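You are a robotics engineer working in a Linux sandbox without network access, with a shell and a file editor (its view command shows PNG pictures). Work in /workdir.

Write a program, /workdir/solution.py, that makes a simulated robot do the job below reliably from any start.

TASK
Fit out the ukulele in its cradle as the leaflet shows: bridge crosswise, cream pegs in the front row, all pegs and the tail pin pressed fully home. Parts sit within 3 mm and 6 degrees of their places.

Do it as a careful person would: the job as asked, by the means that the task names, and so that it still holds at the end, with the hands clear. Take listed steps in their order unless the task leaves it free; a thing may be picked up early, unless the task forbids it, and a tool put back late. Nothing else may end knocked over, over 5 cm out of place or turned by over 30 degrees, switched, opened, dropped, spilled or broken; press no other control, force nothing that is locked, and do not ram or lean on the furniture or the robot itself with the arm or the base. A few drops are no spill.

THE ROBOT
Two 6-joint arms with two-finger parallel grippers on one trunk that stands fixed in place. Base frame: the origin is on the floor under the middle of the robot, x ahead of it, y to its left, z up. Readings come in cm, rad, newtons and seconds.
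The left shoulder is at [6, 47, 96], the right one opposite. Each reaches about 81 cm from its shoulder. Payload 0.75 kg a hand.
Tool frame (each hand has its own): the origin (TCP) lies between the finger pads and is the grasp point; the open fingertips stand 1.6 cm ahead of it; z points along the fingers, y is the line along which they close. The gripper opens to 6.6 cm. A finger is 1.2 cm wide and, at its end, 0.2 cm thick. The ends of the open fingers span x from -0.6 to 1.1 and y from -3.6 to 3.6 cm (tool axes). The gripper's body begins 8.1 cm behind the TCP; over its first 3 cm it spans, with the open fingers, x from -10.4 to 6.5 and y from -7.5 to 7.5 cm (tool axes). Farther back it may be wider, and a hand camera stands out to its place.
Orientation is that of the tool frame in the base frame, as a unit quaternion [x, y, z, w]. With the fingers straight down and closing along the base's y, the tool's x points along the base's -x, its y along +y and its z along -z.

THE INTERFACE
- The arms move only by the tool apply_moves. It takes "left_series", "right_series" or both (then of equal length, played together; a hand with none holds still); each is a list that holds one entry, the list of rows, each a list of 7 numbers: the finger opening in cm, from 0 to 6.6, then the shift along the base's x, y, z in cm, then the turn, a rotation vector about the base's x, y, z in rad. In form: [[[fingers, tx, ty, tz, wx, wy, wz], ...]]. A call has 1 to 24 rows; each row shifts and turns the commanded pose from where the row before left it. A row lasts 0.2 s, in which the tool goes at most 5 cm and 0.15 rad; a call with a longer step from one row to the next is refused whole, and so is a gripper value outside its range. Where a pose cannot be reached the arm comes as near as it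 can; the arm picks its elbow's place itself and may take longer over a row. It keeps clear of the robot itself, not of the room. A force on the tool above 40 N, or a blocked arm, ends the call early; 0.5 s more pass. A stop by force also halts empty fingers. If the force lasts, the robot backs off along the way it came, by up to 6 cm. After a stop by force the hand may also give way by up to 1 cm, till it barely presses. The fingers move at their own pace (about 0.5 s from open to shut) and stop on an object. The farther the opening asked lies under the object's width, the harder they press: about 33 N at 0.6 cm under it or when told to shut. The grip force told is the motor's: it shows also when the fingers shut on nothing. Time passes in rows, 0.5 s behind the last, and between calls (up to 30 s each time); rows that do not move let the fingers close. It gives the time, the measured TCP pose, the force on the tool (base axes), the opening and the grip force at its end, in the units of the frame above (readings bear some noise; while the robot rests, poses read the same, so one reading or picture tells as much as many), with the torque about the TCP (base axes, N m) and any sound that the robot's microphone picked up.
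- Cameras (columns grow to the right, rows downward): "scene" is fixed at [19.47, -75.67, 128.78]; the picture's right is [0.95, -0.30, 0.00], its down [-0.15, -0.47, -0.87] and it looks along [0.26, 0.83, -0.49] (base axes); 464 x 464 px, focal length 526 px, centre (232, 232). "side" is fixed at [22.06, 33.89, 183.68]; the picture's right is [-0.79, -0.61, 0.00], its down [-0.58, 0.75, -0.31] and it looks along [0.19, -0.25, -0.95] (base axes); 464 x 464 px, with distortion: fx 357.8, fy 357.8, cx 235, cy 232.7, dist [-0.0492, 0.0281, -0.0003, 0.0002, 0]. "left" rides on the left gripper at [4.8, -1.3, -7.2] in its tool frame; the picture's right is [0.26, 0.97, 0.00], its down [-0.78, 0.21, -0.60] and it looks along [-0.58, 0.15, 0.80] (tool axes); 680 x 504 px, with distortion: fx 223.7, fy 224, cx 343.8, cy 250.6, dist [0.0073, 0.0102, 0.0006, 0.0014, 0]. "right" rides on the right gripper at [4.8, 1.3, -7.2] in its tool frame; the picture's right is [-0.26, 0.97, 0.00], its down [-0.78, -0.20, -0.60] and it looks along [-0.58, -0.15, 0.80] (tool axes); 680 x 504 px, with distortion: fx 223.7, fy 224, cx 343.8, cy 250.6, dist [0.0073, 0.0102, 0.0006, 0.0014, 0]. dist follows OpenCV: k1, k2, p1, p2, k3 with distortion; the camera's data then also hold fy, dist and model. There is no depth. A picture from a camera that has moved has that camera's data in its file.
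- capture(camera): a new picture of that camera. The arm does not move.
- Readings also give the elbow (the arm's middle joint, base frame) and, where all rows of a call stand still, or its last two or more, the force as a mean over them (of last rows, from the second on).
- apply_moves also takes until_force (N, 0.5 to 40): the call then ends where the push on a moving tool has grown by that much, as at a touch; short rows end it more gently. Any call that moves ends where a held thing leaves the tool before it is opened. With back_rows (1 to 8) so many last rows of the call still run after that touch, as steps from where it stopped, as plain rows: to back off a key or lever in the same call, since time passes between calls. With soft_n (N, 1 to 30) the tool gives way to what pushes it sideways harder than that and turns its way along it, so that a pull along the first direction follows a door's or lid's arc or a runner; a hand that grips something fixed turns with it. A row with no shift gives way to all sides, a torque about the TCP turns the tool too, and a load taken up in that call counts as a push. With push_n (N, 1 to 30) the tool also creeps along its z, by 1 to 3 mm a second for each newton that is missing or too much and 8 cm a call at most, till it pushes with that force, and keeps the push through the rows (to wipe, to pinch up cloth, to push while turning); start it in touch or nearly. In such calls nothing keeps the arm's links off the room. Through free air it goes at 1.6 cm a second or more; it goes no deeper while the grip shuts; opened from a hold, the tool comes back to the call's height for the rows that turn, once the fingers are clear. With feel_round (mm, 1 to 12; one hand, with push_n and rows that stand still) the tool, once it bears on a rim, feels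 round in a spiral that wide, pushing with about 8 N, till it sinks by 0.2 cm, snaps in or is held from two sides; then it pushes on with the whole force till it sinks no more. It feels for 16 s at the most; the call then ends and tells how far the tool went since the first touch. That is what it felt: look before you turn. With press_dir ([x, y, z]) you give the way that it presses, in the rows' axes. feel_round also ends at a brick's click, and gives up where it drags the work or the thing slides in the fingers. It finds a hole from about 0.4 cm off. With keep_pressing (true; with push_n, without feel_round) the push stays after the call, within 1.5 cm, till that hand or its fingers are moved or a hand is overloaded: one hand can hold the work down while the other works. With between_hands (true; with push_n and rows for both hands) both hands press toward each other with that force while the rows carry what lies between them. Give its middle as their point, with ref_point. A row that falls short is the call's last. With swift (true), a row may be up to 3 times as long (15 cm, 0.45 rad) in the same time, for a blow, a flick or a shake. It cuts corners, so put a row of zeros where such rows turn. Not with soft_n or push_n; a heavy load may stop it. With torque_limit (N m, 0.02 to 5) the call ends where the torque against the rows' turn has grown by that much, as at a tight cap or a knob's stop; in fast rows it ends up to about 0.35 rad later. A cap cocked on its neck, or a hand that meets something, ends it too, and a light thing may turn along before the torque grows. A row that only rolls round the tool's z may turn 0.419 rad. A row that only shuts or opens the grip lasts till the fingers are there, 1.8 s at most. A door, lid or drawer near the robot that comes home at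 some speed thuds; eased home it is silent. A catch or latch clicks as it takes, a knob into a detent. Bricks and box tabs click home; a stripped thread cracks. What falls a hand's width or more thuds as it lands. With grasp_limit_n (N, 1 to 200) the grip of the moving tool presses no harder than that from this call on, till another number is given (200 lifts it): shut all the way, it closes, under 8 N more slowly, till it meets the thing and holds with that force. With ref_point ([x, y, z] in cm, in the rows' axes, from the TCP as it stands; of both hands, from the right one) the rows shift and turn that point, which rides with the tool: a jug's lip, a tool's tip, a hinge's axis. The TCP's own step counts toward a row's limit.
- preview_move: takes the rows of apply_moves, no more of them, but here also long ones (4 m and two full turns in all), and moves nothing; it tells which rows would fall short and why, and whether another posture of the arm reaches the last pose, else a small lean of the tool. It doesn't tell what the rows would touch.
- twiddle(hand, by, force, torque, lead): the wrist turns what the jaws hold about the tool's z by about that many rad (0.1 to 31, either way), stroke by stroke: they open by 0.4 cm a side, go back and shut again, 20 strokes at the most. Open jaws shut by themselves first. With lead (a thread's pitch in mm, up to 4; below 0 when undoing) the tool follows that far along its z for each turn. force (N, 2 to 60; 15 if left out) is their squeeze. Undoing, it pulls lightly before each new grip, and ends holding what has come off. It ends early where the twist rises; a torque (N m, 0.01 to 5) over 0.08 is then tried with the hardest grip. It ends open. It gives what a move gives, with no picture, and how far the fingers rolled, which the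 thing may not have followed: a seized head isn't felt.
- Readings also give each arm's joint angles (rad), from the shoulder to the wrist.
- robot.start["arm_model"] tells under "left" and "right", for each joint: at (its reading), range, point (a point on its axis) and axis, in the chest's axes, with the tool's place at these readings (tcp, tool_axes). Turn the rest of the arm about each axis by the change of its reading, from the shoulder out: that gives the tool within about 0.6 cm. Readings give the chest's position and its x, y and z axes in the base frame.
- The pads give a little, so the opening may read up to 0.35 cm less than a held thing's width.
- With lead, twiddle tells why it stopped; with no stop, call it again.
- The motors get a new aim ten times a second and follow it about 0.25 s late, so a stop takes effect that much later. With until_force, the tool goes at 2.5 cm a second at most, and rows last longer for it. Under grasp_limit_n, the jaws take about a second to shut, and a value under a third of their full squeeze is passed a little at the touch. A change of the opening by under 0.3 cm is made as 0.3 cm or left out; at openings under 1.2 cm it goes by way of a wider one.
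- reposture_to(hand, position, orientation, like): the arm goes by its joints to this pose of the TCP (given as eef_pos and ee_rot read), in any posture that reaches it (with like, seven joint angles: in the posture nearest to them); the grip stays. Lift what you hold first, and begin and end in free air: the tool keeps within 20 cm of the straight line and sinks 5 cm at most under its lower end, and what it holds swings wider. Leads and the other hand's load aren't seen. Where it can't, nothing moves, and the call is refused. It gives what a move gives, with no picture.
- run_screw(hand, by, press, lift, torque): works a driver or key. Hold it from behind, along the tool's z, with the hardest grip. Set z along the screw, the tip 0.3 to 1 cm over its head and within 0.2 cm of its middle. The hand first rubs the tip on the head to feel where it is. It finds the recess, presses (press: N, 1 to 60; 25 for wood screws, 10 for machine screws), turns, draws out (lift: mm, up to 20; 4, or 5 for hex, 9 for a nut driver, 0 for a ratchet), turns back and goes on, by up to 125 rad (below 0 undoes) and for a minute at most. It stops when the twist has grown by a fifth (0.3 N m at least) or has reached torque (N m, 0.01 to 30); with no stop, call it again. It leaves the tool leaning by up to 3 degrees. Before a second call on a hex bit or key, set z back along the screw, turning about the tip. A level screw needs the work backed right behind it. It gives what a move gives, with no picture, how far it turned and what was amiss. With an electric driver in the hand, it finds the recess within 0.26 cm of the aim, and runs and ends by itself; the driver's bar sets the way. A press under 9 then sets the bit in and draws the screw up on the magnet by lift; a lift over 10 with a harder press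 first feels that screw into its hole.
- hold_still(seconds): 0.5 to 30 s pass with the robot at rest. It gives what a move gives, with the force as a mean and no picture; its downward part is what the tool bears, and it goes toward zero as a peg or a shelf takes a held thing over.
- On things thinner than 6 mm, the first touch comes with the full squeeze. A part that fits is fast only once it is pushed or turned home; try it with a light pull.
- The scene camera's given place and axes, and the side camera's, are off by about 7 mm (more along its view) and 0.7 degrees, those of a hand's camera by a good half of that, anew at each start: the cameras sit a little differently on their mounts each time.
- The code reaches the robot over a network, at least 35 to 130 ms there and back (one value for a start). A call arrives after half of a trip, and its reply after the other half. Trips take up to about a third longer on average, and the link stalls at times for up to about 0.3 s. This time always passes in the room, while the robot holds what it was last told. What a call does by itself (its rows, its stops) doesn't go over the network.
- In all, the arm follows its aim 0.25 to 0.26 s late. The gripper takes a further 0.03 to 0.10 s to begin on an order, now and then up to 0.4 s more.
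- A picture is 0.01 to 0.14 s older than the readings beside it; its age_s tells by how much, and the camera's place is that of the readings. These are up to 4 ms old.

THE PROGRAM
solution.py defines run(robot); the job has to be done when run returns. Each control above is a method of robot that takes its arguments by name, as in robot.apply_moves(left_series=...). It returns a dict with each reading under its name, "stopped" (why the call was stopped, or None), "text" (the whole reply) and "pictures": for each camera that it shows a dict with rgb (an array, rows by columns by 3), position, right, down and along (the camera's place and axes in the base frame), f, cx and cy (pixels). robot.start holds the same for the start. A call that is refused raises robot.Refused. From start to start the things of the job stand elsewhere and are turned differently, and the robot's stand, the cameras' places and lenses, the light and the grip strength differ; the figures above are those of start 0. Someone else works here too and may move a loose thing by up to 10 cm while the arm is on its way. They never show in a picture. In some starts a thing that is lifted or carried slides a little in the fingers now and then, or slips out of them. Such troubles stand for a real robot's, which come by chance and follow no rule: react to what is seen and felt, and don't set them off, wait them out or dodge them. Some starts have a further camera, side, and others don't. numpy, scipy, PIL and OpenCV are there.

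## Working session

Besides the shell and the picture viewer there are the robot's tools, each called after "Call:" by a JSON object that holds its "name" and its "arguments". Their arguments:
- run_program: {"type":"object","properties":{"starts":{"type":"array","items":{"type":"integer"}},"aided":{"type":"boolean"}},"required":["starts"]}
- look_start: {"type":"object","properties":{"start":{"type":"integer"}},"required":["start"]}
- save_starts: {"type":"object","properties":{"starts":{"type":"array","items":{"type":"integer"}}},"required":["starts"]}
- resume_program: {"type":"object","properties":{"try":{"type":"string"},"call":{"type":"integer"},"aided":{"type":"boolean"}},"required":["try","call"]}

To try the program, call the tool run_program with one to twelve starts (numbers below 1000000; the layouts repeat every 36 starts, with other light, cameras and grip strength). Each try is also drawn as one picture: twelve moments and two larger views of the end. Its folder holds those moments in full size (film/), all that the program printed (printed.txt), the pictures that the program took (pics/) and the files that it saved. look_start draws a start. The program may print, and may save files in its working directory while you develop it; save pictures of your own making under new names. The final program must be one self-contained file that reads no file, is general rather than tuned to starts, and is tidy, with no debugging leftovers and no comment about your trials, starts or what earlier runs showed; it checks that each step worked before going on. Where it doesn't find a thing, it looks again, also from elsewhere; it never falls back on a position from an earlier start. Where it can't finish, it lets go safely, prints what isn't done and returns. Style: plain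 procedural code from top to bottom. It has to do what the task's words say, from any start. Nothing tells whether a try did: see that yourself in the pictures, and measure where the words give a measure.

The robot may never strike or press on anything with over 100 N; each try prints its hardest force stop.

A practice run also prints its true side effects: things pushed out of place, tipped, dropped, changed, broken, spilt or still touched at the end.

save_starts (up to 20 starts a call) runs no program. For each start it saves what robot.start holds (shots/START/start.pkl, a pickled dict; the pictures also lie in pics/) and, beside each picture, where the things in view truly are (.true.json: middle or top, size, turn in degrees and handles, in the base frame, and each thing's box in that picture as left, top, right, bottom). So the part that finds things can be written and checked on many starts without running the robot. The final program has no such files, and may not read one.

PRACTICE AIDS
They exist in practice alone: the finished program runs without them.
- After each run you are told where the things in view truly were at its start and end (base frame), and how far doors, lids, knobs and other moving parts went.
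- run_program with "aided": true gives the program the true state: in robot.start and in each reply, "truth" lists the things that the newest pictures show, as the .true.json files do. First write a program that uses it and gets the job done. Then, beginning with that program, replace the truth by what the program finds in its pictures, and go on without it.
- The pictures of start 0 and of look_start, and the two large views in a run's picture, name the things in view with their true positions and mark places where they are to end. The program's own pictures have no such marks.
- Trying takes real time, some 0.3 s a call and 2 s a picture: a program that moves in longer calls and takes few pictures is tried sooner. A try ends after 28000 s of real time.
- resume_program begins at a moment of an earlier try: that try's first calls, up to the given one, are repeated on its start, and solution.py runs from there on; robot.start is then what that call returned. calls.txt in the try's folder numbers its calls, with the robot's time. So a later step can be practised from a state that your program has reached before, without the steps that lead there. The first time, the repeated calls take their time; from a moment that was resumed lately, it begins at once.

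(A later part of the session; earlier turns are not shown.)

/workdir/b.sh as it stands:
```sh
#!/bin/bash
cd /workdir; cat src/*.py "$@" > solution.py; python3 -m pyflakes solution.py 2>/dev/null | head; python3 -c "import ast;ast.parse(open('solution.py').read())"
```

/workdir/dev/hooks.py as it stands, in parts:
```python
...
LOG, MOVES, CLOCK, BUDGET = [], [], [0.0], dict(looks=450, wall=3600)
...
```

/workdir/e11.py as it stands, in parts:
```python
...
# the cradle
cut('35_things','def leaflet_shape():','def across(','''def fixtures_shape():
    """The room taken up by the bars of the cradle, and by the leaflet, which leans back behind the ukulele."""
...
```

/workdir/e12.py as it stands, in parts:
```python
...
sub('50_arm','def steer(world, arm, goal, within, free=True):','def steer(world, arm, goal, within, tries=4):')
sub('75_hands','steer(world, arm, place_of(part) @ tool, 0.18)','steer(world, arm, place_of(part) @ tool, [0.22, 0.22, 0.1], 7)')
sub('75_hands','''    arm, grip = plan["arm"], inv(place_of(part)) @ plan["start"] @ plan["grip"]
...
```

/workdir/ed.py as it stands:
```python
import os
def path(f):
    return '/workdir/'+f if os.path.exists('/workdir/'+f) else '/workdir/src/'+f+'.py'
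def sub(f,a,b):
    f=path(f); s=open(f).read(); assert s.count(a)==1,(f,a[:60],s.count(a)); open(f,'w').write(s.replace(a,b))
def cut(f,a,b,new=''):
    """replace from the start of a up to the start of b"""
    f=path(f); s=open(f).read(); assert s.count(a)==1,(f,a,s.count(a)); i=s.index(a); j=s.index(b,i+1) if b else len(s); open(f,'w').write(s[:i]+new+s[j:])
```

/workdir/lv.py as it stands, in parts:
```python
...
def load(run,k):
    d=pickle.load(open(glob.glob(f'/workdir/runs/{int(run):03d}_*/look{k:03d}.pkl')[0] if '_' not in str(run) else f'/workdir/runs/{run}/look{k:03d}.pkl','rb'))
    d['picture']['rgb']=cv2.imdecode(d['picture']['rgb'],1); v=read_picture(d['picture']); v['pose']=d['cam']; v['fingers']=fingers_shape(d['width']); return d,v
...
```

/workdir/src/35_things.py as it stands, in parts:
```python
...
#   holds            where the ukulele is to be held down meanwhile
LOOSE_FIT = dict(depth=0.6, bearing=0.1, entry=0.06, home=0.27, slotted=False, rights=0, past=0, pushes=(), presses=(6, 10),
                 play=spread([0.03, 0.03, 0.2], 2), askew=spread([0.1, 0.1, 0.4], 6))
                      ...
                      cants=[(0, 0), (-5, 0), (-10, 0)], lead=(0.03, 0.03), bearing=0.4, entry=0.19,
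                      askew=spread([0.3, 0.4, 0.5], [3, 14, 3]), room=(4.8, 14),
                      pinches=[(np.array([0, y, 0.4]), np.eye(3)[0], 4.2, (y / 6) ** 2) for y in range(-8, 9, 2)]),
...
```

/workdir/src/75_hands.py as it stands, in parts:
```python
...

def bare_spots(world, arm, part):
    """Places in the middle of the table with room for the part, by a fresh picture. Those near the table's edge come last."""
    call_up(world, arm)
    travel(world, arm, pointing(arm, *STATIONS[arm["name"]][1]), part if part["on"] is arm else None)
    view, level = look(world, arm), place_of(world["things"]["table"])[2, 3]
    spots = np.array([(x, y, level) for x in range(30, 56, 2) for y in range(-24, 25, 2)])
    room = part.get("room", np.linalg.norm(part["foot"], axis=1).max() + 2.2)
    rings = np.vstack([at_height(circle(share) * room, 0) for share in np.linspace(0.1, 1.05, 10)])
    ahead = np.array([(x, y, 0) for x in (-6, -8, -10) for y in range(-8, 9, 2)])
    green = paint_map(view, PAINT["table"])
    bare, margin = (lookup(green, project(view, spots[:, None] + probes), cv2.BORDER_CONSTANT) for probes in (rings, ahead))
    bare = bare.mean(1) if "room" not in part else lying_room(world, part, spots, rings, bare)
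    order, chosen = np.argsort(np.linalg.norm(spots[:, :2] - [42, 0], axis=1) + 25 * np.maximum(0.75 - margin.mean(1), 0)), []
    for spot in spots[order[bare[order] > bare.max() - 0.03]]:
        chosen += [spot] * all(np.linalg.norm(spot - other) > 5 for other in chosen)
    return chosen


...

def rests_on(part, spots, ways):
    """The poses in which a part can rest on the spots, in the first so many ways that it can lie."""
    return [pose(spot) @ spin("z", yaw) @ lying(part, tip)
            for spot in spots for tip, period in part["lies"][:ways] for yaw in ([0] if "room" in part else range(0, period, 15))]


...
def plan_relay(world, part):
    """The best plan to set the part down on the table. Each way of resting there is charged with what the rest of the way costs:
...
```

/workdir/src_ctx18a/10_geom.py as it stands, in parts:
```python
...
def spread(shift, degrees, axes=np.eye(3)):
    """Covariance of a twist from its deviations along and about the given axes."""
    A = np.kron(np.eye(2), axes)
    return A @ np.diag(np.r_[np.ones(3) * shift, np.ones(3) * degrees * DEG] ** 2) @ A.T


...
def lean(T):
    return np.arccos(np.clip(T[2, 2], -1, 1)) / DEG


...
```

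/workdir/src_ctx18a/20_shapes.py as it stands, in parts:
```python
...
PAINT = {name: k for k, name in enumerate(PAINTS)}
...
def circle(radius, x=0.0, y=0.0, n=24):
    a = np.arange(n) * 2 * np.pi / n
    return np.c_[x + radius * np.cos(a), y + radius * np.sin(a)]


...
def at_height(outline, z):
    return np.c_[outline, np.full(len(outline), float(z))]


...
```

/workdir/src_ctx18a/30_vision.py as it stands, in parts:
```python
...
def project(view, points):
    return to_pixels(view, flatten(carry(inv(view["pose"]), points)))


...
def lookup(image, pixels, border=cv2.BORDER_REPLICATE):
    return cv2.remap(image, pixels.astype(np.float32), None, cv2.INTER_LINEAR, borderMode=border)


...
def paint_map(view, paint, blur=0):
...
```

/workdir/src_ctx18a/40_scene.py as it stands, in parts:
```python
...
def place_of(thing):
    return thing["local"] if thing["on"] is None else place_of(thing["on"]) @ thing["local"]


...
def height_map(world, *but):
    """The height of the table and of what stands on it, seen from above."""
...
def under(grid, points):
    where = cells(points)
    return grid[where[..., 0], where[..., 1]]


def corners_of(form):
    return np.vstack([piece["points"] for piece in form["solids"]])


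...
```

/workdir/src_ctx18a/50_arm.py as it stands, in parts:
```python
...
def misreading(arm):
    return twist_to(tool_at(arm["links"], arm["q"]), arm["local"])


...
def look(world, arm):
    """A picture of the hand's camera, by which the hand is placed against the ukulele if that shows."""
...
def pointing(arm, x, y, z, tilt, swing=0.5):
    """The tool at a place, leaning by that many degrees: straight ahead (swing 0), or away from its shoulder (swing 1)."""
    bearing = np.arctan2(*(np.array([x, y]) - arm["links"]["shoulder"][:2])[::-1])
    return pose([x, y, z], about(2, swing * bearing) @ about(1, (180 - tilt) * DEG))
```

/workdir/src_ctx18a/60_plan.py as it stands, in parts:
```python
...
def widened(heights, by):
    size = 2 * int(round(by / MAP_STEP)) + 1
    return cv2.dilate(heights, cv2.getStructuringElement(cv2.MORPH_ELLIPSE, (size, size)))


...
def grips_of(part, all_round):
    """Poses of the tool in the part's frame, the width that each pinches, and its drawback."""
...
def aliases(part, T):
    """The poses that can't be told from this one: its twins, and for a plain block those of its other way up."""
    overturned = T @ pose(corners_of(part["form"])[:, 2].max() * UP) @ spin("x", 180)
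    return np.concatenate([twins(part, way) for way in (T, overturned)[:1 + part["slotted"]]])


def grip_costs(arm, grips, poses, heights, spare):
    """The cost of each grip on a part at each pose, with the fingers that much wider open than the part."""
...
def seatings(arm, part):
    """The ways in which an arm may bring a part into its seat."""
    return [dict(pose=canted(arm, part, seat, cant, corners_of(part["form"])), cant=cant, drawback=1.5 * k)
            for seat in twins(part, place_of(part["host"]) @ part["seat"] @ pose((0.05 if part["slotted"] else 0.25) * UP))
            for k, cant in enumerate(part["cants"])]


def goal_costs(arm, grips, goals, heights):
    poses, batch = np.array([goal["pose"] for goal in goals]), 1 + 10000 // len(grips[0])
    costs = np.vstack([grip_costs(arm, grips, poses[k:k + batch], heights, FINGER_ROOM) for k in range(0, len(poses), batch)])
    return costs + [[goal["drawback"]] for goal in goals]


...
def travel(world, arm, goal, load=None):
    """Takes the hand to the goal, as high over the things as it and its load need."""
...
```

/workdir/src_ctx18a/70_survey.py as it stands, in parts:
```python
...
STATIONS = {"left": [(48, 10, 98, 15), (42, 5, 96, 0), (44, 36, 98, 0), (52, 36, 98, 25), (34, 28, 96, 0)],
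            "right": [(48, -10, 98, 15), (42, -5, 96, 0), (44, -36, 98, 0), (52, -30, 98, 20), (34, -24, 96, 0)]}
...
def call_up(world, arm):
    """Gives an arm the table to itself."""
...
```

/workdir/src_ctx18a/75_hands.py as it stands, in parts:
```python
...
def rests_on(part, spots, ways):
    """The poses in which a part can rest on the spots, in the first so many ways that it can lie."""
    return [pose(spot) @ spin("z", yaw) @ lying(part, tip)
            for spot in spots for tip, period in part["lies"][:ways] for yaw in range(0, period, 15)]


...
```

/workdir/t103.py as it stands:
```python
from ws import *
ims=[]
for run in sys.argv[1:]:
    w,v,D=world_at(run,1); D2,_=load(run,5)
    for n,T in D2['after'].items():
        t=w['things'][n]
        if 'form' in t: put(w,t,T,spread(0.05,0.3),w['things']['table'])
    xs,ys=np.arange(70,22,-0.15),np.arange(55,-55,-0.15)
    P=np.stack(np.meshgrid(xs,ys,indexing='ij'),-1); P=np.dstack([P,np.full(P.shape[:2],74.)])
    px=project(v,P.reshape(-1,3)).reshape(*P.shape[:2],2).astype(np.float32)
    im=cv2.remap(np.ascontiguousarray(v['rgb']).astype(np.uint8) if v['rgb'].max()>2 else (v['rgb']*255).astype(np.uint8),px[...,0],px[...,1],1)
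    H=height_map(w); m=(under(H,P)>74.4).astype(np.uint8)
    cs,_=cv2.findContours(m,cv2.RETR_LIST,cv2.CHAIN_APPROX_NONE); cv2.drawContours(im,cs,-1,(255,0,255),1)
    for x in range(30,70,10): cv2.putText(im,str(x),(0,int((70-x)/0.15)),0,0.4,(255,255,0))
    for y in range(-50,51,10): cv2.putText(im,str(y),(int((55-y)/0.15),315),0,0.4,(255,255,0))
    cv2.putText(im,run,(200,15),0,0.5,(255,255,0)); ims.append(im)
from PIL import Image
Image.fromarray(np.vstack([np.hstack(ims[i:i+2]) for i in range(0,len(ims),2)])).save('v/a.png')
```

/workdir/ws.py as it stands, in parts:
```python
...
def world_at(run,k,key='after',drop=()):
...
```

```bash
cd /workdir && cat > t104.py <<'E'
from ws import *
import eng
eng.call_up=lambda *a:0; eng.travel=lambda *a:0
def true_world(run,k):
    w,v,D=world_at(run,k); M=pickle.load(open(f'runs/{run}/moves.pkl','rb'))
    for a in w['arms']:
        m=[m for m in M if m['hand']==a['name'] and m['look']<=k][-1]
        a['links']=m['links']; a['q']=D['q'] if a is v['arm'] else m['q']; a['local']=D['after'][a['name']]
    eng.look=lambda *a:v
    return w,v,D
if __name__=='__main__':
  for run in ('045_start288','044_start288','037_start216','027_start72','022_start36'):
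    L=open(f'runs/{run}/log.txt').read().splitlines(); k=[int(l.split()[0]) for l in L if '===== soundboard' in l][0]+1
    w,v,D=true_world(run,k); t=w['things']['fretboard']
    heights=height_map(w,t); grips=grips_of(t,False); print(run,k,place_of(t)[:3,3].round(1),round(lean(place_of(t))))
    for arm in w['arms']:
        picks=grip_costs(arm,grips,aliases(t,place_of(t)),heights,1.0).min(0); places=goal_costs(arm,grips,seatings(arm,t),heights).min(0)
        tot=picks+places+grips[2]; j=tot.argmin()
        print('  ',arm['name'],misreading(arm).round(2),'pick',picks[j].round(1),'place',places[j].round(1),'total',tot[j].round(1))
    sp=bare_spots(w,v['arm'],t); p=plan_relay(w,t); print('   spots',[s[:2].tolist() for s in sp],'relay',p['cost'].round(1),p['arm']['name'],p['goal'][:3,3],[round(g['drawback'],1) for g in p['relay']],'grip y',p['grip'][1,3].round(1))
    for x in (49,50,51):
        print('     ',x,end=' ')
        for y in (0,2,4,6,8):
            eng.bare_spots=lambda *a:[np.array([x,y,place_of(w['things']['table'])[2,3]])]
            p=plan_relay(w,t); print('%.1f/%.1f'%(p['cost'],p['relay'][0]['drawback']),end='  ')
        print()
    eng.bare_spots=bare_spots
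E
python3 t104.py
```

```text
045_start288 14 [46.9  6.2 74.7] 17
   left [ 0.   -0.31 -0.15 -0.02 -0.02  0.03] pick 18.6 place 10.4 total 30.8
   right [ 0.04  0.21  0.01  0.03 -0.02 -0.09] pick 4.0 place 69.0 total 74.8
   spots [[48.0, 10.0], [48.0, 16.0]] relay 13.0 left [48.     9.97  74.382] [np.float64(10.2)] grip y 4.2
      49 10.2/7.4  10.3/7.5  10.3/7.5  12.8/10.0  13.0/10.2  
      50 10.6/7.4  11.7/8.9  12.8/10.0  21.2/18.4  58.8/56.0  
      51 13.4/10.0  13.0/10.1  21.3/18.5  89.0/86.2  107.6/104.5  
044_start288 14 [46.9  6.2 74.7] 17
   left [-0.15 -0.32 -0.17 -0.02 -0.02  0.03] pick 15.8 place 12.0 total 29.6
   right [ 0.04  0.23  0.03  0.02 -0.02 -0.09] pick 4.0 place 68.3 total 74.1
   spots [[48.0, 10.0], [48.0, 16.0]] relay 13.7 left [48.     9.97  74.388] [np.float64(10.8)] grip y 4.2
      49 10.7/7.9  10.7/7.9  10.8/7.9  13.4/10.5  13.6/10.8  
      50 11.0/7.9  12.2/9.4  13.4/10.5  23.6/20.8  60.0/57.1  
      51 14.0/10.6  13.7/10.7  23.7/20.8  93.1/90.3  97.3/94.0  
037_start216 14 [46.9  6.2 74.7] 17
   left [-0.07 -0.42 -0.15 -0.02 -0.02  0.03] pick 23.7 place 10.8 total 36.2
   right [ 0.01  0.16  0.39  0.02 -0.02 -0.09] pick 4.5 place 68.3 total 74.5
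   spots [[48.0, 10.0], [48.0, 16.0]] relay 13.3 left [48.     9.97  74.382] [np.float64(10.4)] grip y 4.2
      49 10.5/7.6  10.5/7.6  10.5/7.6  13.2/10.2  13.3/10.3  
      50 10.9/7.5  12.0/9.1  13.2/10.2  23.3/20.3  59.8/56.9  
      51 13.7/10.3  13.3/10.3  23.3/20.4  89.6/86.6  94.4/90.4  
027_start72 14 [46.9  6.2 74.7] 18
   left [ 0.01 -0.31 -0.13 -0.02 -0.02  0.03] pick 20.8 place 9.5 total 32.1
   right [ 0.04  0.01  0.22  0.03 -0.02 -0.1 ] pick 4.8 place 69.7 total 76.3
   spots [[48.0, 10.0], [48.0, 16.0]] relay 12.8 left [48.     9.97  74.388] [np.float64(9.8)] grip y 4.2
      49 10.1/7.1  10.2/7.2  10.2/7.2  12.2/9.2  12.7/9.7  
      50 10.5/7.1  11.7/8.7  12.2/9.2  19.6/16.6  56.5/53.5  
      51 12.7/9.2  12.7/9.7  20.0/17.0  85.4/82.4  109.3/105.1  
022_start36 15 [46.9  6.1 74.7] 18
   left [-0.03 -0.38 -0.1  -0.02 -0.02  0.03] pick 31.4 place 10.6 total 43.8
   right [ 0.04  0.06  0.06  0.03 -0.02 -0.09] pick 6.1 place 69.1 total 77.0
   spots [[48.0, 10.0], [48.0, 16.0]] relay 13.5 left [48.     9.97  74.415] [np.float64(10.3)] grip y 4.2
      49 10.7/7.5  10.7/7.5  10.7/7.5  13.4/10.2  13.5/10.2  
      50 11.0/7.5  12.2/9.0  13.4/10.2  22.0/18.8  60.3/57.1  
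      51 13.8/10.1  13.5/10.2  22.0/18.8  90.1/86.9  109.2/104.5  
```

```bash
cd /workdir && cp src_ctx18a/* src/ && python3 - <<'E'
from ed import *
cut('75_hands','def bare_spots','def rests_on','''def bareness(view, points):
    return lookup(paint_map(view, PAINT["table"]), project(view, points), cv2.BORDER_CONSTANT)


def room_at(world, view, part, spots):
    """What share of the room that the part needs is free at each of the spots.
    A long part needs a strip, which may take in the place where it lies low now, but has to keep off all other things."""
    if not part["long"]:
        radii = np.arange(0.3, np.linalg.norm(part["foot"], axis=1).max() + 2.7, 0.5)
        return bareness(view, spots[:, None] + np.vstack([at_height(circle(radius, n=16), 0) for radius in radii])).mean(1)
    wide, long, low = corners_of(part["form"]).max(0) + [1, 1, 0.5]
    strips = spots[:, None] + [(x, y, 0) for x in np.linspace(-wide, wide, 13) for y in np.linspace(-long, long, 45)]
    own, others = (under(heights, strips) - strips[..., 2] for heights in (height_map(world), height_map(world, part)))
    return np.maximum(bareness(view, strips), (0.3 < own) & (own < low)).mean(1) - (others.max(1) > 0.3)


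def bare_spots(world, arm, part):
    """Places in the middle of the table with room for the part, by a fresh picture. Those near the table's edge come last."""
    call_up(world, arm)
    travel(world, arm, pointing(arm, *STATIONS[arm["name"]][1]), part if part["on"] is arm else None)
    view, level = look(world, arm), place_of(world["things"]["table"])[2, 3]
    spots = np.array([(x, y, level) for x in range(30, 56, 2) for y in range(-24, 25, 2)])
    ahead = [(x, y, 0) for x in (-6, -8, -10) for y in range(-8, 9, 2)]
    bare, margin = room_at(world, view, part, spots), bareness(view, spots[:, None] + ahead).mean(1)
    order, chosen = np.argsort(np.linalg.norm(spots[:, :2] - [42, 0], axis=1) + 25 * np.maximum(0.75 - margin, 0)), []
    for spot in spots[order[bare[order] > bare.max() - 0.03]]:
        chosen += [spot] * all(np.linalg.norm(spot - other) > 5 for other in chosen)
    return chosen


''')
sub('75_hands','''            for spot in spots for tip, period in part["lies"][:ways] for yaw in range(0, period, 15)]''',
'''            for spot in spots for tip, period in part["lies"][:ways] for yaw in ([0] if part["long"] else range(0, period, 15))]''')
sub('35_things','''#   alike    ''','''#   long             whether it is to be set down lengthwise only
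#   alike    ''')
sub('35_things','''                      askew=spread([0.3, 0.4, 0.5], [3, 14, 3]),''','''                      askew=spread([0.3, 0.4, 0.5], [3, 14, 3]), long=True,''')
sub('35_things','slotted=False, rights=0, past=0,','slotted=False, long=False, rights=0, past=0,')
E
cat >> t104.py <<'E'
    sp=np.array([(x,y,place_of(w['things']['table'])[2,3]) for x in range(46,56,2) for y in range(-2,18,2)]); print(room_at(w,v,t,sp).reshape(5,-1).round(2))
E
sed -i 's/for x in (49,50,51)/for x in ()/' t104.py; python3 t104.py; python3 t102.py  $(ls runs | grep '^052_') $(ls runs | grep '^046_')
```

```text
045_start288 14 [46.9  6.2 74.7] 17
   left [ 0.   -0.31 -0.15 -0.02 -0.02  0.03] pick 18.6 place 10.4 total 30.8
   right [ 0.04  0.21  0.01  0.03 -0.02 -0.09] pick 4.0 place 69.0 total 74.8
   spots [[40.0, 0.0]] relay 10.6 left [40.    -0.03  74.382] [np.float64(7.8)] grip y 4.2
[[ 0.48  0.46  0.44  0.41  0.4   0.44  0.51  0.57  0.62  0.67]
 [ 0.47  0.49  0.5   0.52  0.54  0.59  0.64  0.68  0.72  0.75]
 [ 0.51  0.58  0.64  0.7   0.76  0.8  -0.19 -0.19 -0.2  -0.18]
 [ 0.62  0.69  0.76 -0.17 -0.11 -0.1  -0.13 -0.17 -0.21 -0.23]
 [ 0.72 -0.22 -0.17 -0.12 -0.11 -0.15 -0.21 -0.29 -0.36 -0.41]]
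044_start288 14 [46.9  6.2 74.7] 17
   left [-0.15 -0.32 -0.17 -0.02 -0.02  0.03] pick 15.8 place 12.0 total 29.6
   right [ 0.04  0.23  0.03  0.02 -0.02 -0.09] pick 4.0 place 68.3 total 74.1
   spots [[40.0, 0.0]] relay 11.1 left [40.    -0.03  74.388] [np.float64(8.3)] grip y 4.2
[[ 0.47  0.45  0.43  0.4   0.39  0.43  0.49  0.55  0.61  0.66]
 [ 0.47  0.49  0.51  0.53  0.55  0.61  0.65  0.69  0.73  0.77]
 [ 0.52  0.59  0.65  0.71  0.77  0.82 -0.17 -0.18 -0.19 -0.17]
 [ 0.62  0.69  0.77 -0.16 -0.1  -0.09 -0.12 -0.17 -0.21 -0.23]
 [ 0.71 -0.23 -0.18 -0.12 -0.11 -0.15 -0.21 -0.29 -0.37 -0.42]]
037_start216 14 [46.9  6.2 74.7] 17
   left [-0.07 -0.42 -0.15 -0.02 -0.02  0.03] pick 23.7 place 10.8 total 36.2
   right [ 0.01  0.16  0.39  0.02 -0.02 -0.09] pick 4.5 place 68.3 total 74.5
   spots [[40.0, 0.0]] relay 10.9 left [40.    -0.03  74.382] [np.float64(8.0)] grip y 4.2
[[ 0.59  0.55  0.5   0.45  0.41  0.44  0.5   0.56  0.62  0.67]
 [ 0.57  0.56  0.55  0.54  0.54  0.6   0.64  0.69  0.72  0.76]
 [ 0.59  0.63  0.67  0.71  0.75  0.81 -0.18 -0.18 -0.19 -0.18]
 [ 0.59  0.66  0.73  0.81 -0.12 -0.08 -0.1  -0.15 -0.19 -0.21]
 [ 0.65 -0.28 -0.21 -0.14 -0.1  -0.12 -0.17 -0.25 -0.33 -0.38]]
027_start72 14 [46.9  6.2 74.7] 18
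   left [ 0.01 -0.31 -0.13 -0.02 -0.02  0.03] pick 20.8 place 9.5 total 32.1
   right [ 0.04  0.01  0.22  0.03 -0.02 -0.1 ] pick 4.8 place 69.7 total 76.3
   spots [[40.0, 0.0]] relay 10.6 left [40.    -0.03  74.388] [np.float64(7.6)] grip y 4.2
[[ 0.6   0.56  0.5   0.45  0.4   0.43  0.49  0.55  0.61  0.67]
 [ 0.61  0.59  0.57  0.55  0.54  0.59  0.64  0.68  0.72  0.75]
 [ 0.63  0.66  0.68  0.71  0.74  0.79 -0.19 -0.2  -0.2  -0.19]
 [ 0.62  0.68  0.74 -0.19 -0.13 -0.1  -0.12 -0.16 -0.2  -0.22]
 [ 0.65 -0.29 -0.21 -0.14 -0.11 -0.12 -0.18 -0.26 -0.34 -0.39]]
022_start36 15 [46.9  6.1 74.7] 18
   left [-0.03 -0.38 -0.1  -0.02 -0.02  0.03] pick 31.4 place 10.6 total 43.8
   right [ 0.04  0.06  0.06  0.03 -0.02 -0.09] pick 6.1 place 69.1 total 77.0
   spots [[40.0, 0.0]] relay 11.1 left [40.    -0.03  74.415] [np.float64(7.9)] grip y 4.2
[[ 0.55  0.54  0.52  0.49  0.48  0.51  0.57  0.62  0.67  0.71]
 [ 0.49  0.5   0.51  0.52  0.54  0.6   0.64  0.68  0.72  0.75]
 [ 0.53  0.58  0.64  0.69  0.75  0.8  -0.19 -0.19 -0.2  -0.18]
 [ 0.59  0.65  0.73 -0.19 -0.13 -0.11 -0.13 -0.17 -0.22 -0.24]
 [ 0.68 -0.27 -0.21 -0.15 -0.13 -0.16 -0.22 -0.3  -0.37 -0.42]]
052_start310 fret [39. -4.] spots [([34, -4], 9)] -> cost 0.1 direct 0.1 right [34.   -4.03] 9
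052_start311 fret [43.  6.] spots [([50, 4], 3)] -> cost 9.2 direct 7.8 left [50.    3.97] 3
052_start312 fret [38. -9.] spots [([40, 8], 1.2), ([34, -14], 9)] -> cost 0.5 direct 0.1 right [ 34.   -14.03] 9
052_start313 fret [35. -1.] spots [([42, -2], 1.6)] -> cost 2.7 direct 3.0 right [42.   -2.03] 1.6
052_start314 fret [ 35. -12.] spots [([42, -4], 1.2), ([42, -10], 3), ([42, -16], 3)] -> cost 0.1 direct 0.2 right [42.   -4.03] 1.2
052_start315 fret [43.  2.] spots [([40, 14], 9)] -> cost 5.4 direct 6.6 left [40.   13.97] 9
052_start316 fret [ 41. -12.] spots [([34, -6], 1.2), ([34, -12], 9)] -> cost 0.5 direct 0.5 right [34.   -6.03] 1.2
052_start317 fret [ 39. -10.] spots [([42, 4], 2), ([42, 10], 2), ([34, -8], 9)] -> cost 0.5 direct 0.4 right [42.    3.97] 2
052_start318 fret [36. -9.] spots [([42, -8], 1.6)] -> cost 0.1 direct 0.1 right [42.   -8.03] 1.6
052_start319 fret [35. -2.] spots [([42, -18], 2)] -> cost 0.0 direct 0.0 right [ 42.   -18.03] 2
052_start320 fret [45.  7.] spots [([52, 2], 2)] -> cost 14.6 direct 8.2 left [52.    1.97] 2
052_start321 fret [43. -1.] spots [([52, 2], 1.6), ([50, 8], 1.6)] -> cost 11.1 direct 7.6 left [50.    7.97] 1.6
046_start298 fret [39. -9.] spots [([34, 0], 9), ([36, 8], 3)] -> cost 0.1 direct 0.1 right [34.   -0.03] 9
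046_start299 fret [ 38. -10.] spots [([34, 0], 9), ([32, -8], 9), ([34, -14], 9)] -> cost 0.1 direct 0.1 right [34.   -0.03] 9
046_start300 fret [34. -9.] spots [([42, 2], 2)] -> cost 0.5 direct 1.2 left [42.    1.97] 2
046_start301 fret [47.  2.] spots [([48, 20], 1.2)] -> cost 7.1 direct 6.9 left [48.   19.97] 1.2
046_start302 fret [40. -9.] spots [([34, -6], 9), ([34, -12], 9)] -> cost 0.2 direct 0.1 right [34.   -6.03] 9
046_start303 fret [ 38. -13.] spots [([42, -18], 2)] -> cost 0.3 direct 0.3 right [ 42.   -18.03] 2
046_start304 fret [43.  6.] spots [([54, -2], 1.6), ([50, 2], 1.6)] -> cost 8.6 direct 7.0 left [50.    1.97] 1.6
046_start305 fret [38. -4.] spots [([34, -14], 9)] -> cost 0.5 direct 0.1 right [ 34.   -14.03] 9
046_start306 fret [ 39. -13.] spots [([36, 2], 1.6), ([34, -4], 9), ([36, 8], 1.6), ([34, -10], 9), ([34, -16], 2)] -> cost 0.1 direct 0.2 right [36.    1.97] 1.6
046_start307 fret [39. -9.] spots [([34, -16], 3)] -> cost 0.6 direct 0.1 right [ 34.   -16.03] 3
046_start308 fret [40. -9.] spots [([34, 0], 2), ([34, -6], 9), ([34, -12], 9)] -> cost 0.1 direct 0.2 right [34.   -0.03] 2
046_start309 fret [ 42. -13.] spots [([38, -2], 1.6)] -> cost 0.1 direct 0.1 right [38.   -2.03] 1.6
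```

```bash
cd /workdir && rm -f v/a.png && sed -e 's/w,v,D=world_at(run,1); D2,_=load(run,5)/run,k=run.split(":"); w,v,D=world_at(run,int(k)); D2=D/' t103.py > t105.py && python3 t105.py 045_start288:14 037_start216:14 045_start288:0 045_start288:3 045_start288:4 045_start288:1
```

```text
(no output)
```

View /workdir/v/a.png

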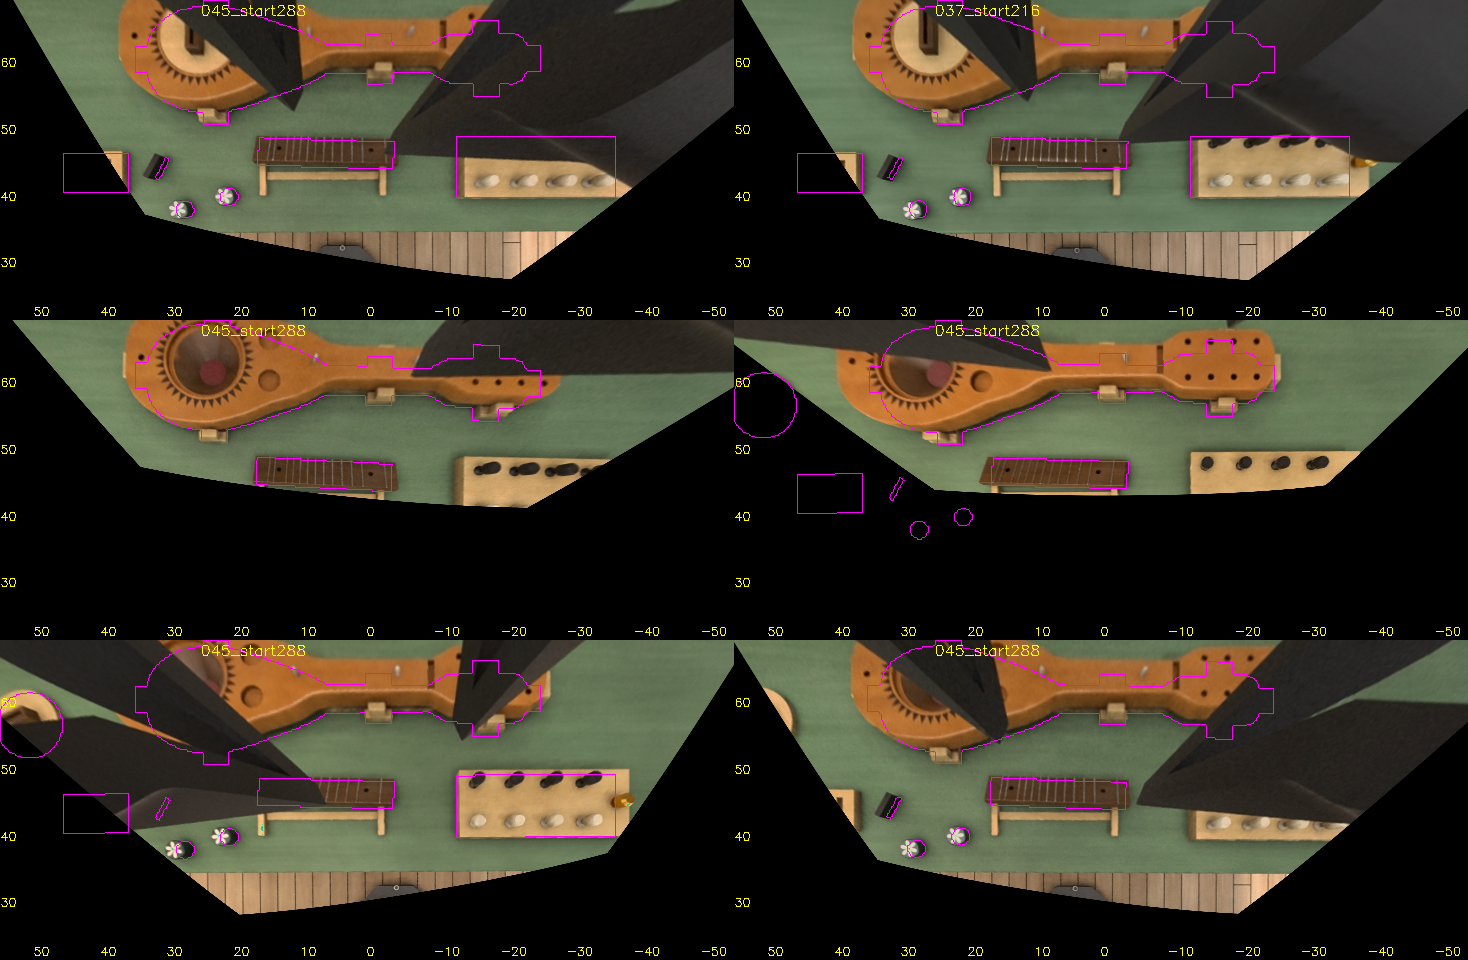

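```bash
cd /workdir && python3 - <<'E'
from ed import *
cut('75_hands','def bareness','def rests_on','''def bareness(views, points):
    return np.max([lookup(paint_map(view, PAINT["table"]), project(view, points), cv2.BORDER_CONSTANT) for view in views], 0)


def room_at(world, views, part, spots):
    """What share of the room that the part needs is free at each of the spots.
    A long part needs a strip, which may take in the place where it lies low now, but has to keep off all other things."""
    if not part["long"]:
        radii = np.arange(0.3, np.linalg.norm(part["foot"], axis=1).max() + 2.7, 0.5)
        return bareness(views, spots[:, None] + np.vstack([at_height(circle(radius, n=16), 0) for radius in radii])).mean(1)
    wide, long, low = corners_of(part["form"]).max(0) + [1, 1, 0.6]
    strips = spots[:, None] + [(x, y, 0) for x in np.linspace(-wide, wide, 13) for y in np.linspace(-long, long, 45)]
    own, others = (under(heights, strips) - strips[..., 2] for heights in (widened(height_map(world), 0.4), height_map(world, part)))
    return np.maximum(bareness(views, strips), (0.3 < own) & (own < low)).mean(1) - (others.max(1) > 0.3)


def bare_spots(world, arm, part):
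    """Places in the middle of the table with room for the part, by fresh pictures. Those near the table's edge come last."""
    call_up(world, arm)
    views = []
    for station in STATIONS[arm["name"]][0 if part["long"] else 1:2]:
        travel(world, arm, pointing(arm, *station), part if part["on"] is arm else None)
        views.append(look(world, arm))
    spots = np.array([(x, y, place_of(world["things"]["table"])[2, 3]) for x in range(30, 56, 2) for y in range(-24, 25, 2)])
    ahead = [(x, y, 0) for x in (-6, -8, -10) for y in range(-8, 9, 2)]
    bare, margin = room_at(world, views, part, spots), bareness(views, spots[:, None] + ahead).mean(1)
    order, chosen = np.argsort(np.linalg.norm(spots[:, :2] - [42, 0], axis=1) + 25 * np.maximum(0.75 - margin, 0)), []
    for spot in spots[order[bare[order] > bare.max() - 0.03]]:
        chosen += [spot] * all(np.linalg.norm(spot - other) > 5 for other in chosen)
    return chosen


''')
E
cat > t104.py <<'E'
from ws import *
import eng,itertools
eng.call_up=lambda *a:0; eng.travel=lambda *a:0
def true_world(run,k):
    w,v,D=world_at(run,k); M=pickle.load(open(f'runs/{run}/moves.pkl','rb'))
    for a in w['arms']:
        m=[m for m in M if m['hand']==a['name'] and m['look']<=k][-1]
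        a['links']=m['links']; a['q']=D['q'] if a is v['arm'] else m['q']; a['local']=D['after'][a['name']]
    return w,v,D
if __name__=='__main__':
  for run in ('045_start288','044_start288','037_start216','027_start72','022_start36'):
    L=open(f'runs/{run}/log.txt').read().splitlines(); k=[int(l.split()[0]) for l in L if '===== soundboard' in l][0]+1
    w,v,D=true_world(run,k); t=w['things']['fretboard']; v0=load(run,0)[1]; c=itertools.cycle([v0,v]); eng.look=lambda *a:next(c)
    sp=bare_spots(w,v['arm'],t); p=plan_relay(w,t); print(run,'spots',[s[:2].tolist() for s in sp],'relay',p['cost'].round(1),p['arm']['name'],p['goal'][:3,3],[round(g['drawback'],1) for g in p['relay']],'grip y',p['grip'][1,3].round(1))
    sp=np.array([(x,y,place_of(w['things']['table'])[2,3]) for x in range(38,56,2) for y in range(-4,18,2)]); print(room_at(w,[v0,v],t,sp).reshape(9,-1).round(2)[[0,1,5,6,7,8]])
E
python3 t104.py
```

```text
045_start288 spots [[52.0, -2.0]] relay 15.2 left [52.    -2.03  74.382] [np.float64(10.0)] grip y 8.2
[[-0.09  0.92  0.92  0.92  0.92  0.91  0.91 -0.1  -0.1  -0.11 -0.13]
 [-0.09  0.95  0.94  0.94  0.92  0.91  0.9  -0.09 -0.09 -0.09 -0.09]
 [-0.28  0.75  0.72  0.69  0.66  0.63  0.65  0.69  0.72  0.75  0.79]
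 [-0.13  0.9   0.89  0.88  0.87  0.85  0.86 -0.13 -0.14 -0.14 -0.13]
 [-0.01  1.    1.    1.    0.   -0.01 -0.02 -0.04 -0.09 -0.14 -0.16]
 [ 1.    1.   -0.   -0.02 -0.03 -0.06 -0.1  -0.15 -0.23 -0.3  -0.35]]
044_start288 spots [[52.0, -2.0]] relay 16.0 left [52.    -2.03  74.388] [np.float64(10.6)] grip y 8.2
[[-0.1   0.92  0.92  0.92  0.92  0.91  0.91 -0.1  -0.11 -0.12 -0.14]
 [-0.09  0.94  0.94  0.93  0.91  0.9   0.9  -0.1  -0.11 -0.1  -0.1 ]
 [-0.29  0.75  0.72  0.69  0.65  0.62  0.64  0.68  0.72  0.75  0.78]
 [-0.13  0.9   0.89  0.88  0.87  0.85  0.86 -0.13 -0.14 -0.14 -0.13]
 [-0.01  1.    1.    1.    0.   -0.01 -0.02 -0.04 -0.09 -0.14 -0.16]
 [ 1.    1.   -0.   -0.02 -0.03 -0.06 -0.1  -0.15 -0.23 -0.3  -0.35]]
037_start216 spots [[52.0, -2.0], [52.0, 4.0]] relay 15.5 left [52.    -2.03  74.382] [np.float64(10.3)] grip y 8.2
[[-0.09  0.92  0.92  0.92  0.91  0.91  0.91 -0.1  -0.11 -0.11 -0.13]
 [-0.09  0.95  0.94  0.93  0.92  0.9   0.9  -0.1  -0.11 -0.1  -0.1 ]
 [-0.27  0.76  0.73  0.7   0.68  0.65  0.66  0.69  0.73  0.76  0.8 ]
 [-0.12  0.91  0.9   0.88  0.87  0.86  0.86 -0.12 -0.13 -0.14 -0.12]
 [-0.02  1.    1.    1.    1.   -0.   -0.01 -0.02 -0.07 -0.11 -0.13]
 [ 1.    1.    0.   -0.01 -0.02 -0.04 -0.07 -0.12 -0.18 -0.25 -0.3 ]]
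027_start72 spots [[52.0, -2.0]] relay 14.4 left [52.    -2.03  74.388] [np.float64(9.2)] grip y 8.2
[[-0.09  0.92  0.92  0.92  0.92  0.91  0.91 -0.1  -0.11 -0.11 -0.12]
 [-0.09  0.94  0.94  0.93  0.92  0.9   0.9  -0.09 -0.1  -0.09 -0.09]
 [-0.28  0.75  0.72  0.69  0.66  0.63  0.65  0.69  0.72  0.75  0.79]
 [-0.12  0.9   0.89  0.88  0.87  0.86  0.86 -0.13 -0.14 -0.14 -0.13]
 [-0.01  1.    1.    1.    0.   -0.   -0.02 -0.05 -0.09 -0.14 -0.16]
 [ 1.    1.   -0.   -0.01 -0.03 -0.06 -0.1  -0.15 -0.23 -0.3  -0.35]]
022_start36 spots [[52.0, -2.0]] relay 15.5 left [52.    -2.03  74.415] [np.float64(10.1)] grip y 8.2
[[-0.1   0.92  0.92  0.92  0.92  0.91  0.91 -0.1  -0.11 -0.11 -0.12]
 [-0.07  0.96  0.96  0.95  0.94  0.93  0.92 -0.08 -0.09 -0.09 -0.1 ]
 [-0.29  0.74  0.73  0.7   0.68  0.65  0.66  0.7   0.73  0.77  0.8 ]
 [-0.13  0.89  0.9   0.88  0.87  0.86  0.86 -0.13 -0.13 -0.13 -0.12]
 [-0.02  0.99  1.    1.    0.   -0.   -0.01 -0.03 -0.07 -0.11 -0.13]
 [ 1.    1.    0.   -0.01 -0.02 -0.04 -0.08 -0.12 -0.19 -0.26 -0.3 ]]
```

```bash
cd /workdir && cat > dev/two.py <<'E'

# only the first two steps
BUDGET.update(looks=120, wall=900)
_fit_part2 = fit_part
def fit_part(world, part):
    return _fit_part2(world, part) if part["name"] in ("soundboard", "fretboard") else False
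E
./b.sh dev/hooks.py dev/two.py
```

```text
(no output)
```

Call:
{"name": "run_program", "arguments": {"starts": [324,360,396,432]}}

```text
start 324: the program ran to its end; ended at 224 s after 119 calls; force stops 0; side effects: none; picture: runs/054_start324/film.png
truly, at the start (base frame, cm): round soundboard middle [57.1, 50.2, 74.9], turned 24.0 degrees; cream bone saddle middle [44.0, 43.5, 75.4], turned -90.0 degrees; black string nut middle [44.7, 30.6, 74.9], turned -119.0 degrees; dark fretboard middle [46.8, 6.0, 75.2], turned -92.0 degrees; shell medallion middle [38.5, 27.2, 74.7], turned 134.0 degrees; shell medallion middle [40.4, 20.6, 74.7], turned 155.0 degrees; cream tuning peg middle [42.0, -15.5, 76.3], turned -90.0 degrees; cream tuning peg middle [42.0, -20.5, 76.3], turned -90.0 degrees; cream tuning peg middle [42.0, -25.5, 76.3], turned -90.0 degrees; cream tuning peg middle [42.0, -30.5, 76.3], turned -90.0 degrees; black tuning peg middle [47.5, -15.5, 76.3], turned -90.0 degrees; black tuning peg middle [47.5, -20.5, 76.3], turned -90.0 degrees; black tuning peg middle [47.5, -25.5, 76.3], turned -90.0 degrees; black tuning peg middle [47.5, -30.5, 76.3], turned -90.0 degrees; brass tail pin middle [44.7, -35.5, 76.0], turned -90.0 degrees; ukulele body middle [61.0, 4.3, 76.9], turned -90.0 degrees
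truly, at the end (base frame, cm): round soundboard middle [61.1, 22.5, 78.1], turned 90.0 degrees; cream bone saddle middle [44.0, 43.5, 75.4], turned -90.0 degrees; black string nut middle [44.7, 30.6, 74.9], turned -119.0 degrees; dark fretboard middle [61.0, 1.5, 78.2], turned -90.0 degrees; shell medallion middle [38.5, 27.2, 74.7], turned 134.0 degrees; shell medallion middle [40.4, 20.6, 74.7], turned 155.0 degrees; cream tuning peg middle [42.0, -15.5, 76.3], turned -90.0 degrees; cream tuning peg middle [42.0, -20.5, 76.3], turned -90.0 degrees; cream tuning peg middle [42.0, -25.5, 76.3], turned -90.0 degrees; cream tuning peg middle [42.0, -30.5, 76.3], turned -90.0 degrees; black tuning peg middle [47.5, -15.5, 76.3], turned -90.0 degrees; black tuning peg middle [47.5, -20.5, 76.3], turned -90.0 degrees; black tuning peg middle [47.5, -25.5, 76.3], turned -90.0 degrees; black tuning peg middle [47.5, -30.5, 76.3], turned -90.0 degrees; brass tail pin middle [44.7, -35.5, 76.0], turned -90.0 degrees
Not done: nut, saddle, tail pin, medallion 1, medallion 2, black peg 1, black peg 2, black peg 3, black peg 4, cream peg 1, cream peg 2, cream peg 3, cream peg 4
30 looks 119 calls 224 s; wall 258

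start 360: the program ran to its end; ended at 297 s after 157 calls; force stops 0; side effects: none; picture: runs/054_start360/film.png
truly, at the start (base frame, cm): round soundboard middle [57.1, 50.2, 74.9], turned 24.0 degrees; cream bone saddle middle [44.0, 43.5, 75.4], turned -90.0 degrees; black string nut middle [44.7, 30.6, 74.9], turned -119.0 degrees; dark fretboard middle [46.8, 6.0, 75.2], turned -92.0 degrees; shell medallion middle [38.5, 27.2, 74.7], turned 134.0 degrees; shell medallion middle [40.4, 20.6, 74.7], turned 155.0 degrees; cream tuning peg middle [42.0, -15.5, 76.3], turned -90.0 degrees; cream tuning peg middle [42.0, -20.5, 76.3], turned -90.0 degrees; cream tuning peg middle [42.0, -25.5, 76.3], turned -90.0 degrees; cream tuning peg middle [42.0, -30.5, 76.3], turned -90.0 degrees; black tuning peg middle [47.5, -15.5, 76.3], turned -90.0 degrees; black tuning peg middle [47.5, -20.5, 76.3], turned -90.0 degrees; black tuning peg middle [47.5, -25.5, 76.3], turned -90.0 degrees; black tuning peg middle [47.5, -30.5, 76.3], turned -90.0 degrees; brass tail pin middle [44.7, -35.5, 76.0], turned -90.0 degrees; ukulele body middle [61.0, 4.3, 76.9], turned -90.0 degrees
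truly, at the end (base frame, cm): round soundboard middle [61.1, 22.4, 78.1], turned 90.0 degrees; cream bone saddle middle [44.0, 43.5, 75.4], turned -90.0 degrees; black string nut middle [44.7, 30.6, 74.9], turned -119.0 degrees; dark fretboard middle [61.0, 1.4, 78.2], turned -90.0 degrees; shell medallion middle [38.5, 27.2, 74.7], turned 134.0 degrees; shell medallion middle [40.4, 20.6, 74.7], turned 155.0 degrees; cream tuning peg middle [42.0, -15.5, 76.3], turned -90.0 degrees; cream tuning peg middle [42.0, -20.5, 76.3], turned -90.0 degrees; cream tuning peg middle [42.0, -25.5, 76.3], turned -90.0 degrees; cream tuning peg middle [42.0, -30.5, 76.3], turned -90.0 degrees; black tuning peg middle [47.5, -15.5, 76.3], turned -90.0 degrees; black tuning peg middle [47.5, -20.5, 76.3], turned -90.0 degrees; black tuning peg middle [47.5, -25.5, 76.3], turned -90.0 degrees; black tuning peg middle [47.5, -30.5, 76.3], turned -90.0 degrees; brass tail pin middle [44.7, -35.5, 76.0], turned -90.0 degrees
Not done: nut, saddle, tail pin, medallion 1, medallion 2, black peg 1, black peg 2, black peg 3, black peg 4, cream peg 1, cream peg 2, cream peg 3, cream peg 4
38 looks 157 calls 297 s; wall 343

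start 396: the program ran to its end; ended at 214 s after 112 calls; force stops 0; side effects: none; picture: runs/054_start396/film.png
truly, at the start (base frame, cm): round soundboard middle [57.1, 50.2, 74.9], turned 24.0 degrees; cream bone saddle middle [44.0, 43.5, 75.4], turned -90.0 degrees; black string nut middle [44.7, 30.6, 74.9], turned -119.0 degrees; dark fretboard middle [46.8, 6.0, 75.2], turned -92.0 degrees; shell medallion middle [38.5, 27.2, 74.7], turned 134.0 degrees; shell medallion middle [40.4, 20.6, 74.7], turned 155.0 degrees; cream tuning peg middle [42.0, -15.5, 76.3], turned -90.0 degrees; cream tuning peg middle [42.0, -20.5, 76.3], turned -90.0 degrees; cream tuning peg middle [42.0, -25.5, 76.3], turned -90.0 degrees; cream tuning peg middle [42.0, -30.5, 76.3], turned -90.0 degrees; black tuning peg middle [47.5, -15.5, 76.3], turned -90.0 degrees; black tuning peg middle [47.5, -20.5, 76.3], turned -90.0 degrees; black tuning peg middle [47.5, -25.5, 76.3], turned -90.0 degrees; black tuning peg middle [47.5, -30.5, 76.3], turned -90.0 degrees; brass tail pin middle [44.7, -35.5, 76.0], turned -90.0 degrees; ukulele body middle [61.0, 4.3, 76.9], turned -90.0 degrees
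truly, at the end (base frame, cm): round soundboard middle [61.0, 22.5, 78.1], turned 90.0 degrees; cream bone saddle middle [44.0, 43.5, 75.4], turned -90.0 degrees; black string nut middle [44.7, 30.6, 74.9], turned -119.0 degrees; dark fretboard middle [60.9, 1.4, 78.2], turned -90.0 degrees; shell medallion middle [38.5, 27.2, 74.7], turned 134.0 degrees; shell medallion middle [40.4, 20.6, 74.7], turned 155.0 degrees; cream tuning peg middle [42.0, -15.5, 76.3], turned -90.0 degrees; cream tuning peg middle [42.0, -20.5, 76.3], turned -90.0 degrees; cream tuning peg middle [42.0, -25.5, 76.3], turned -90.0 degrees; cream tuning peg middle [42.0, -30.5, 76.3], turned -90.0 degrees; black tuning peg middle [47.5, -15.5, 76.3], turned -90.0 degrees; black tuning peg middle [47.5, -20.5, 76.3], turned -90.0 degrees; black tuning peg middle [47.5, -25.5, 76.3], turned -90.0 degrees; black tuning peg middle [47.5, -30.5, 76.3], turned -90.0 degrees; brass tail pin middle [44.7, -35.5, 76.0], turned -90.0 degrees
Not done: nut, saddle, tail pin, medallion 1, medallion 2, black peg 1, black peg 2, black peg 3, black peg 4, cream peg 1, cream peg 2, cream peg 3, cream peg 4
30 looks 112 calls 214 s; wall 252

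start 432: the program ran to its end; ended at 252 s after 132 calls; force stops 0; side effects: none; picture: runs/054_start432/film.png
truly, at the start (base frame, cm): round soundboard middle [57.0, 50.2, 74.9], turned 24.0 degrees; cream bone saddle middle [44.0, 43.5, 75.4], turned -90.0 degrees; black string nut middle [44.6, 30.6, 74.9], turned -119.0 degrees; dark fretboard middle [46.8, 6.1, 75.2], turned -92.0 degrees; shell medallion middle [38.5, 27.2, 74.7], turned 134.0 degrees; shell medallion middle [40.4, 20.6, 74.7], turned 155.0 degrees; cream tuning peg middle [42.0, -15.5, 76.3], turned -90.0 degrees; cream tuning peg middle [42.0, -20.5, 76.3], turned -90.0 degrees; cream tuning peg middle [42.0, -25.5, 76.3], turned -90.0 degrees; cream tuning peg middle [42.0, -30.5, 76.3], turned -90.0 degrees; black tuning peg middle [47.5, -15.5, 76.3], turned -90.0 degrees; black tuning peg middle [47.5, -20.5, 76.3], turned -90.0 degrees; black tuning peg middle [47.5, -25.5, 76.3], turned -90.0 degrees; black tuning peg middle [47.5, -30.5, 76.3], turned -90.0 degrees; brass tail pin middle [44.8, -35.5, 76.0], turned -90.0 degrees; ukulele body middle [61.0, 4.3, 76.9], turned -90.0 degrees
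truly, at the end (base frame, cm): round soundboard middle [61.1, 22.5, 78.1], turned 90.0 degrees; cream bone saddle middle [44.0, 43.5, 75.4], turned -90.0 degrees; black string nut middle [44.6, 30.6, 74.9], turned -119.0 degrees; dark fretboard middle [61.0, 1.4, 78.2], turned -90.0 degrees; shell medallion middle [38.5, 27.2, 74.7], turned 134.0 degrees; shell medallion middle [40.4, 20.6, 74.7], turned 155.0 degrees; cream tuning peg middle [42.0, -15.5, 76.3], turned -90.0 degrees; cream tuning peg middle [42.0, -20.5, 76.3], turned -90.0 degrees; cream tuning peg middle [42.0, -25.5, 76.3], turned -90.0 degrees; cream tuning peg middle [42.0, -30.5, 76.3], turned -90.0 degrees; black tuning peg middle [47.5, -15.5, 76.3], turned -90.0 degrees; black tuning peg middle [47.5, -20.5, 76.3], turned -90.0 degrees; black tuning peg middle [47.5, -25.5, 76.3], turned -90.0 degrees; black tuning peg middle [47.5, -30.5, 76.3], turned -90.0 degrees; brass tail pin middle [44.8, -35.5, 76.0], turned -90.0 degrees
Not done: nut, saddle, tail pin, medallion 1, medallion 2, black peg 1, black peg 2, black peg 3, black peg 4, cream peg 1, cream peg 2, cream peg 3, cream peg 4
33 looks 132 calls 252 s; wall 278
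```

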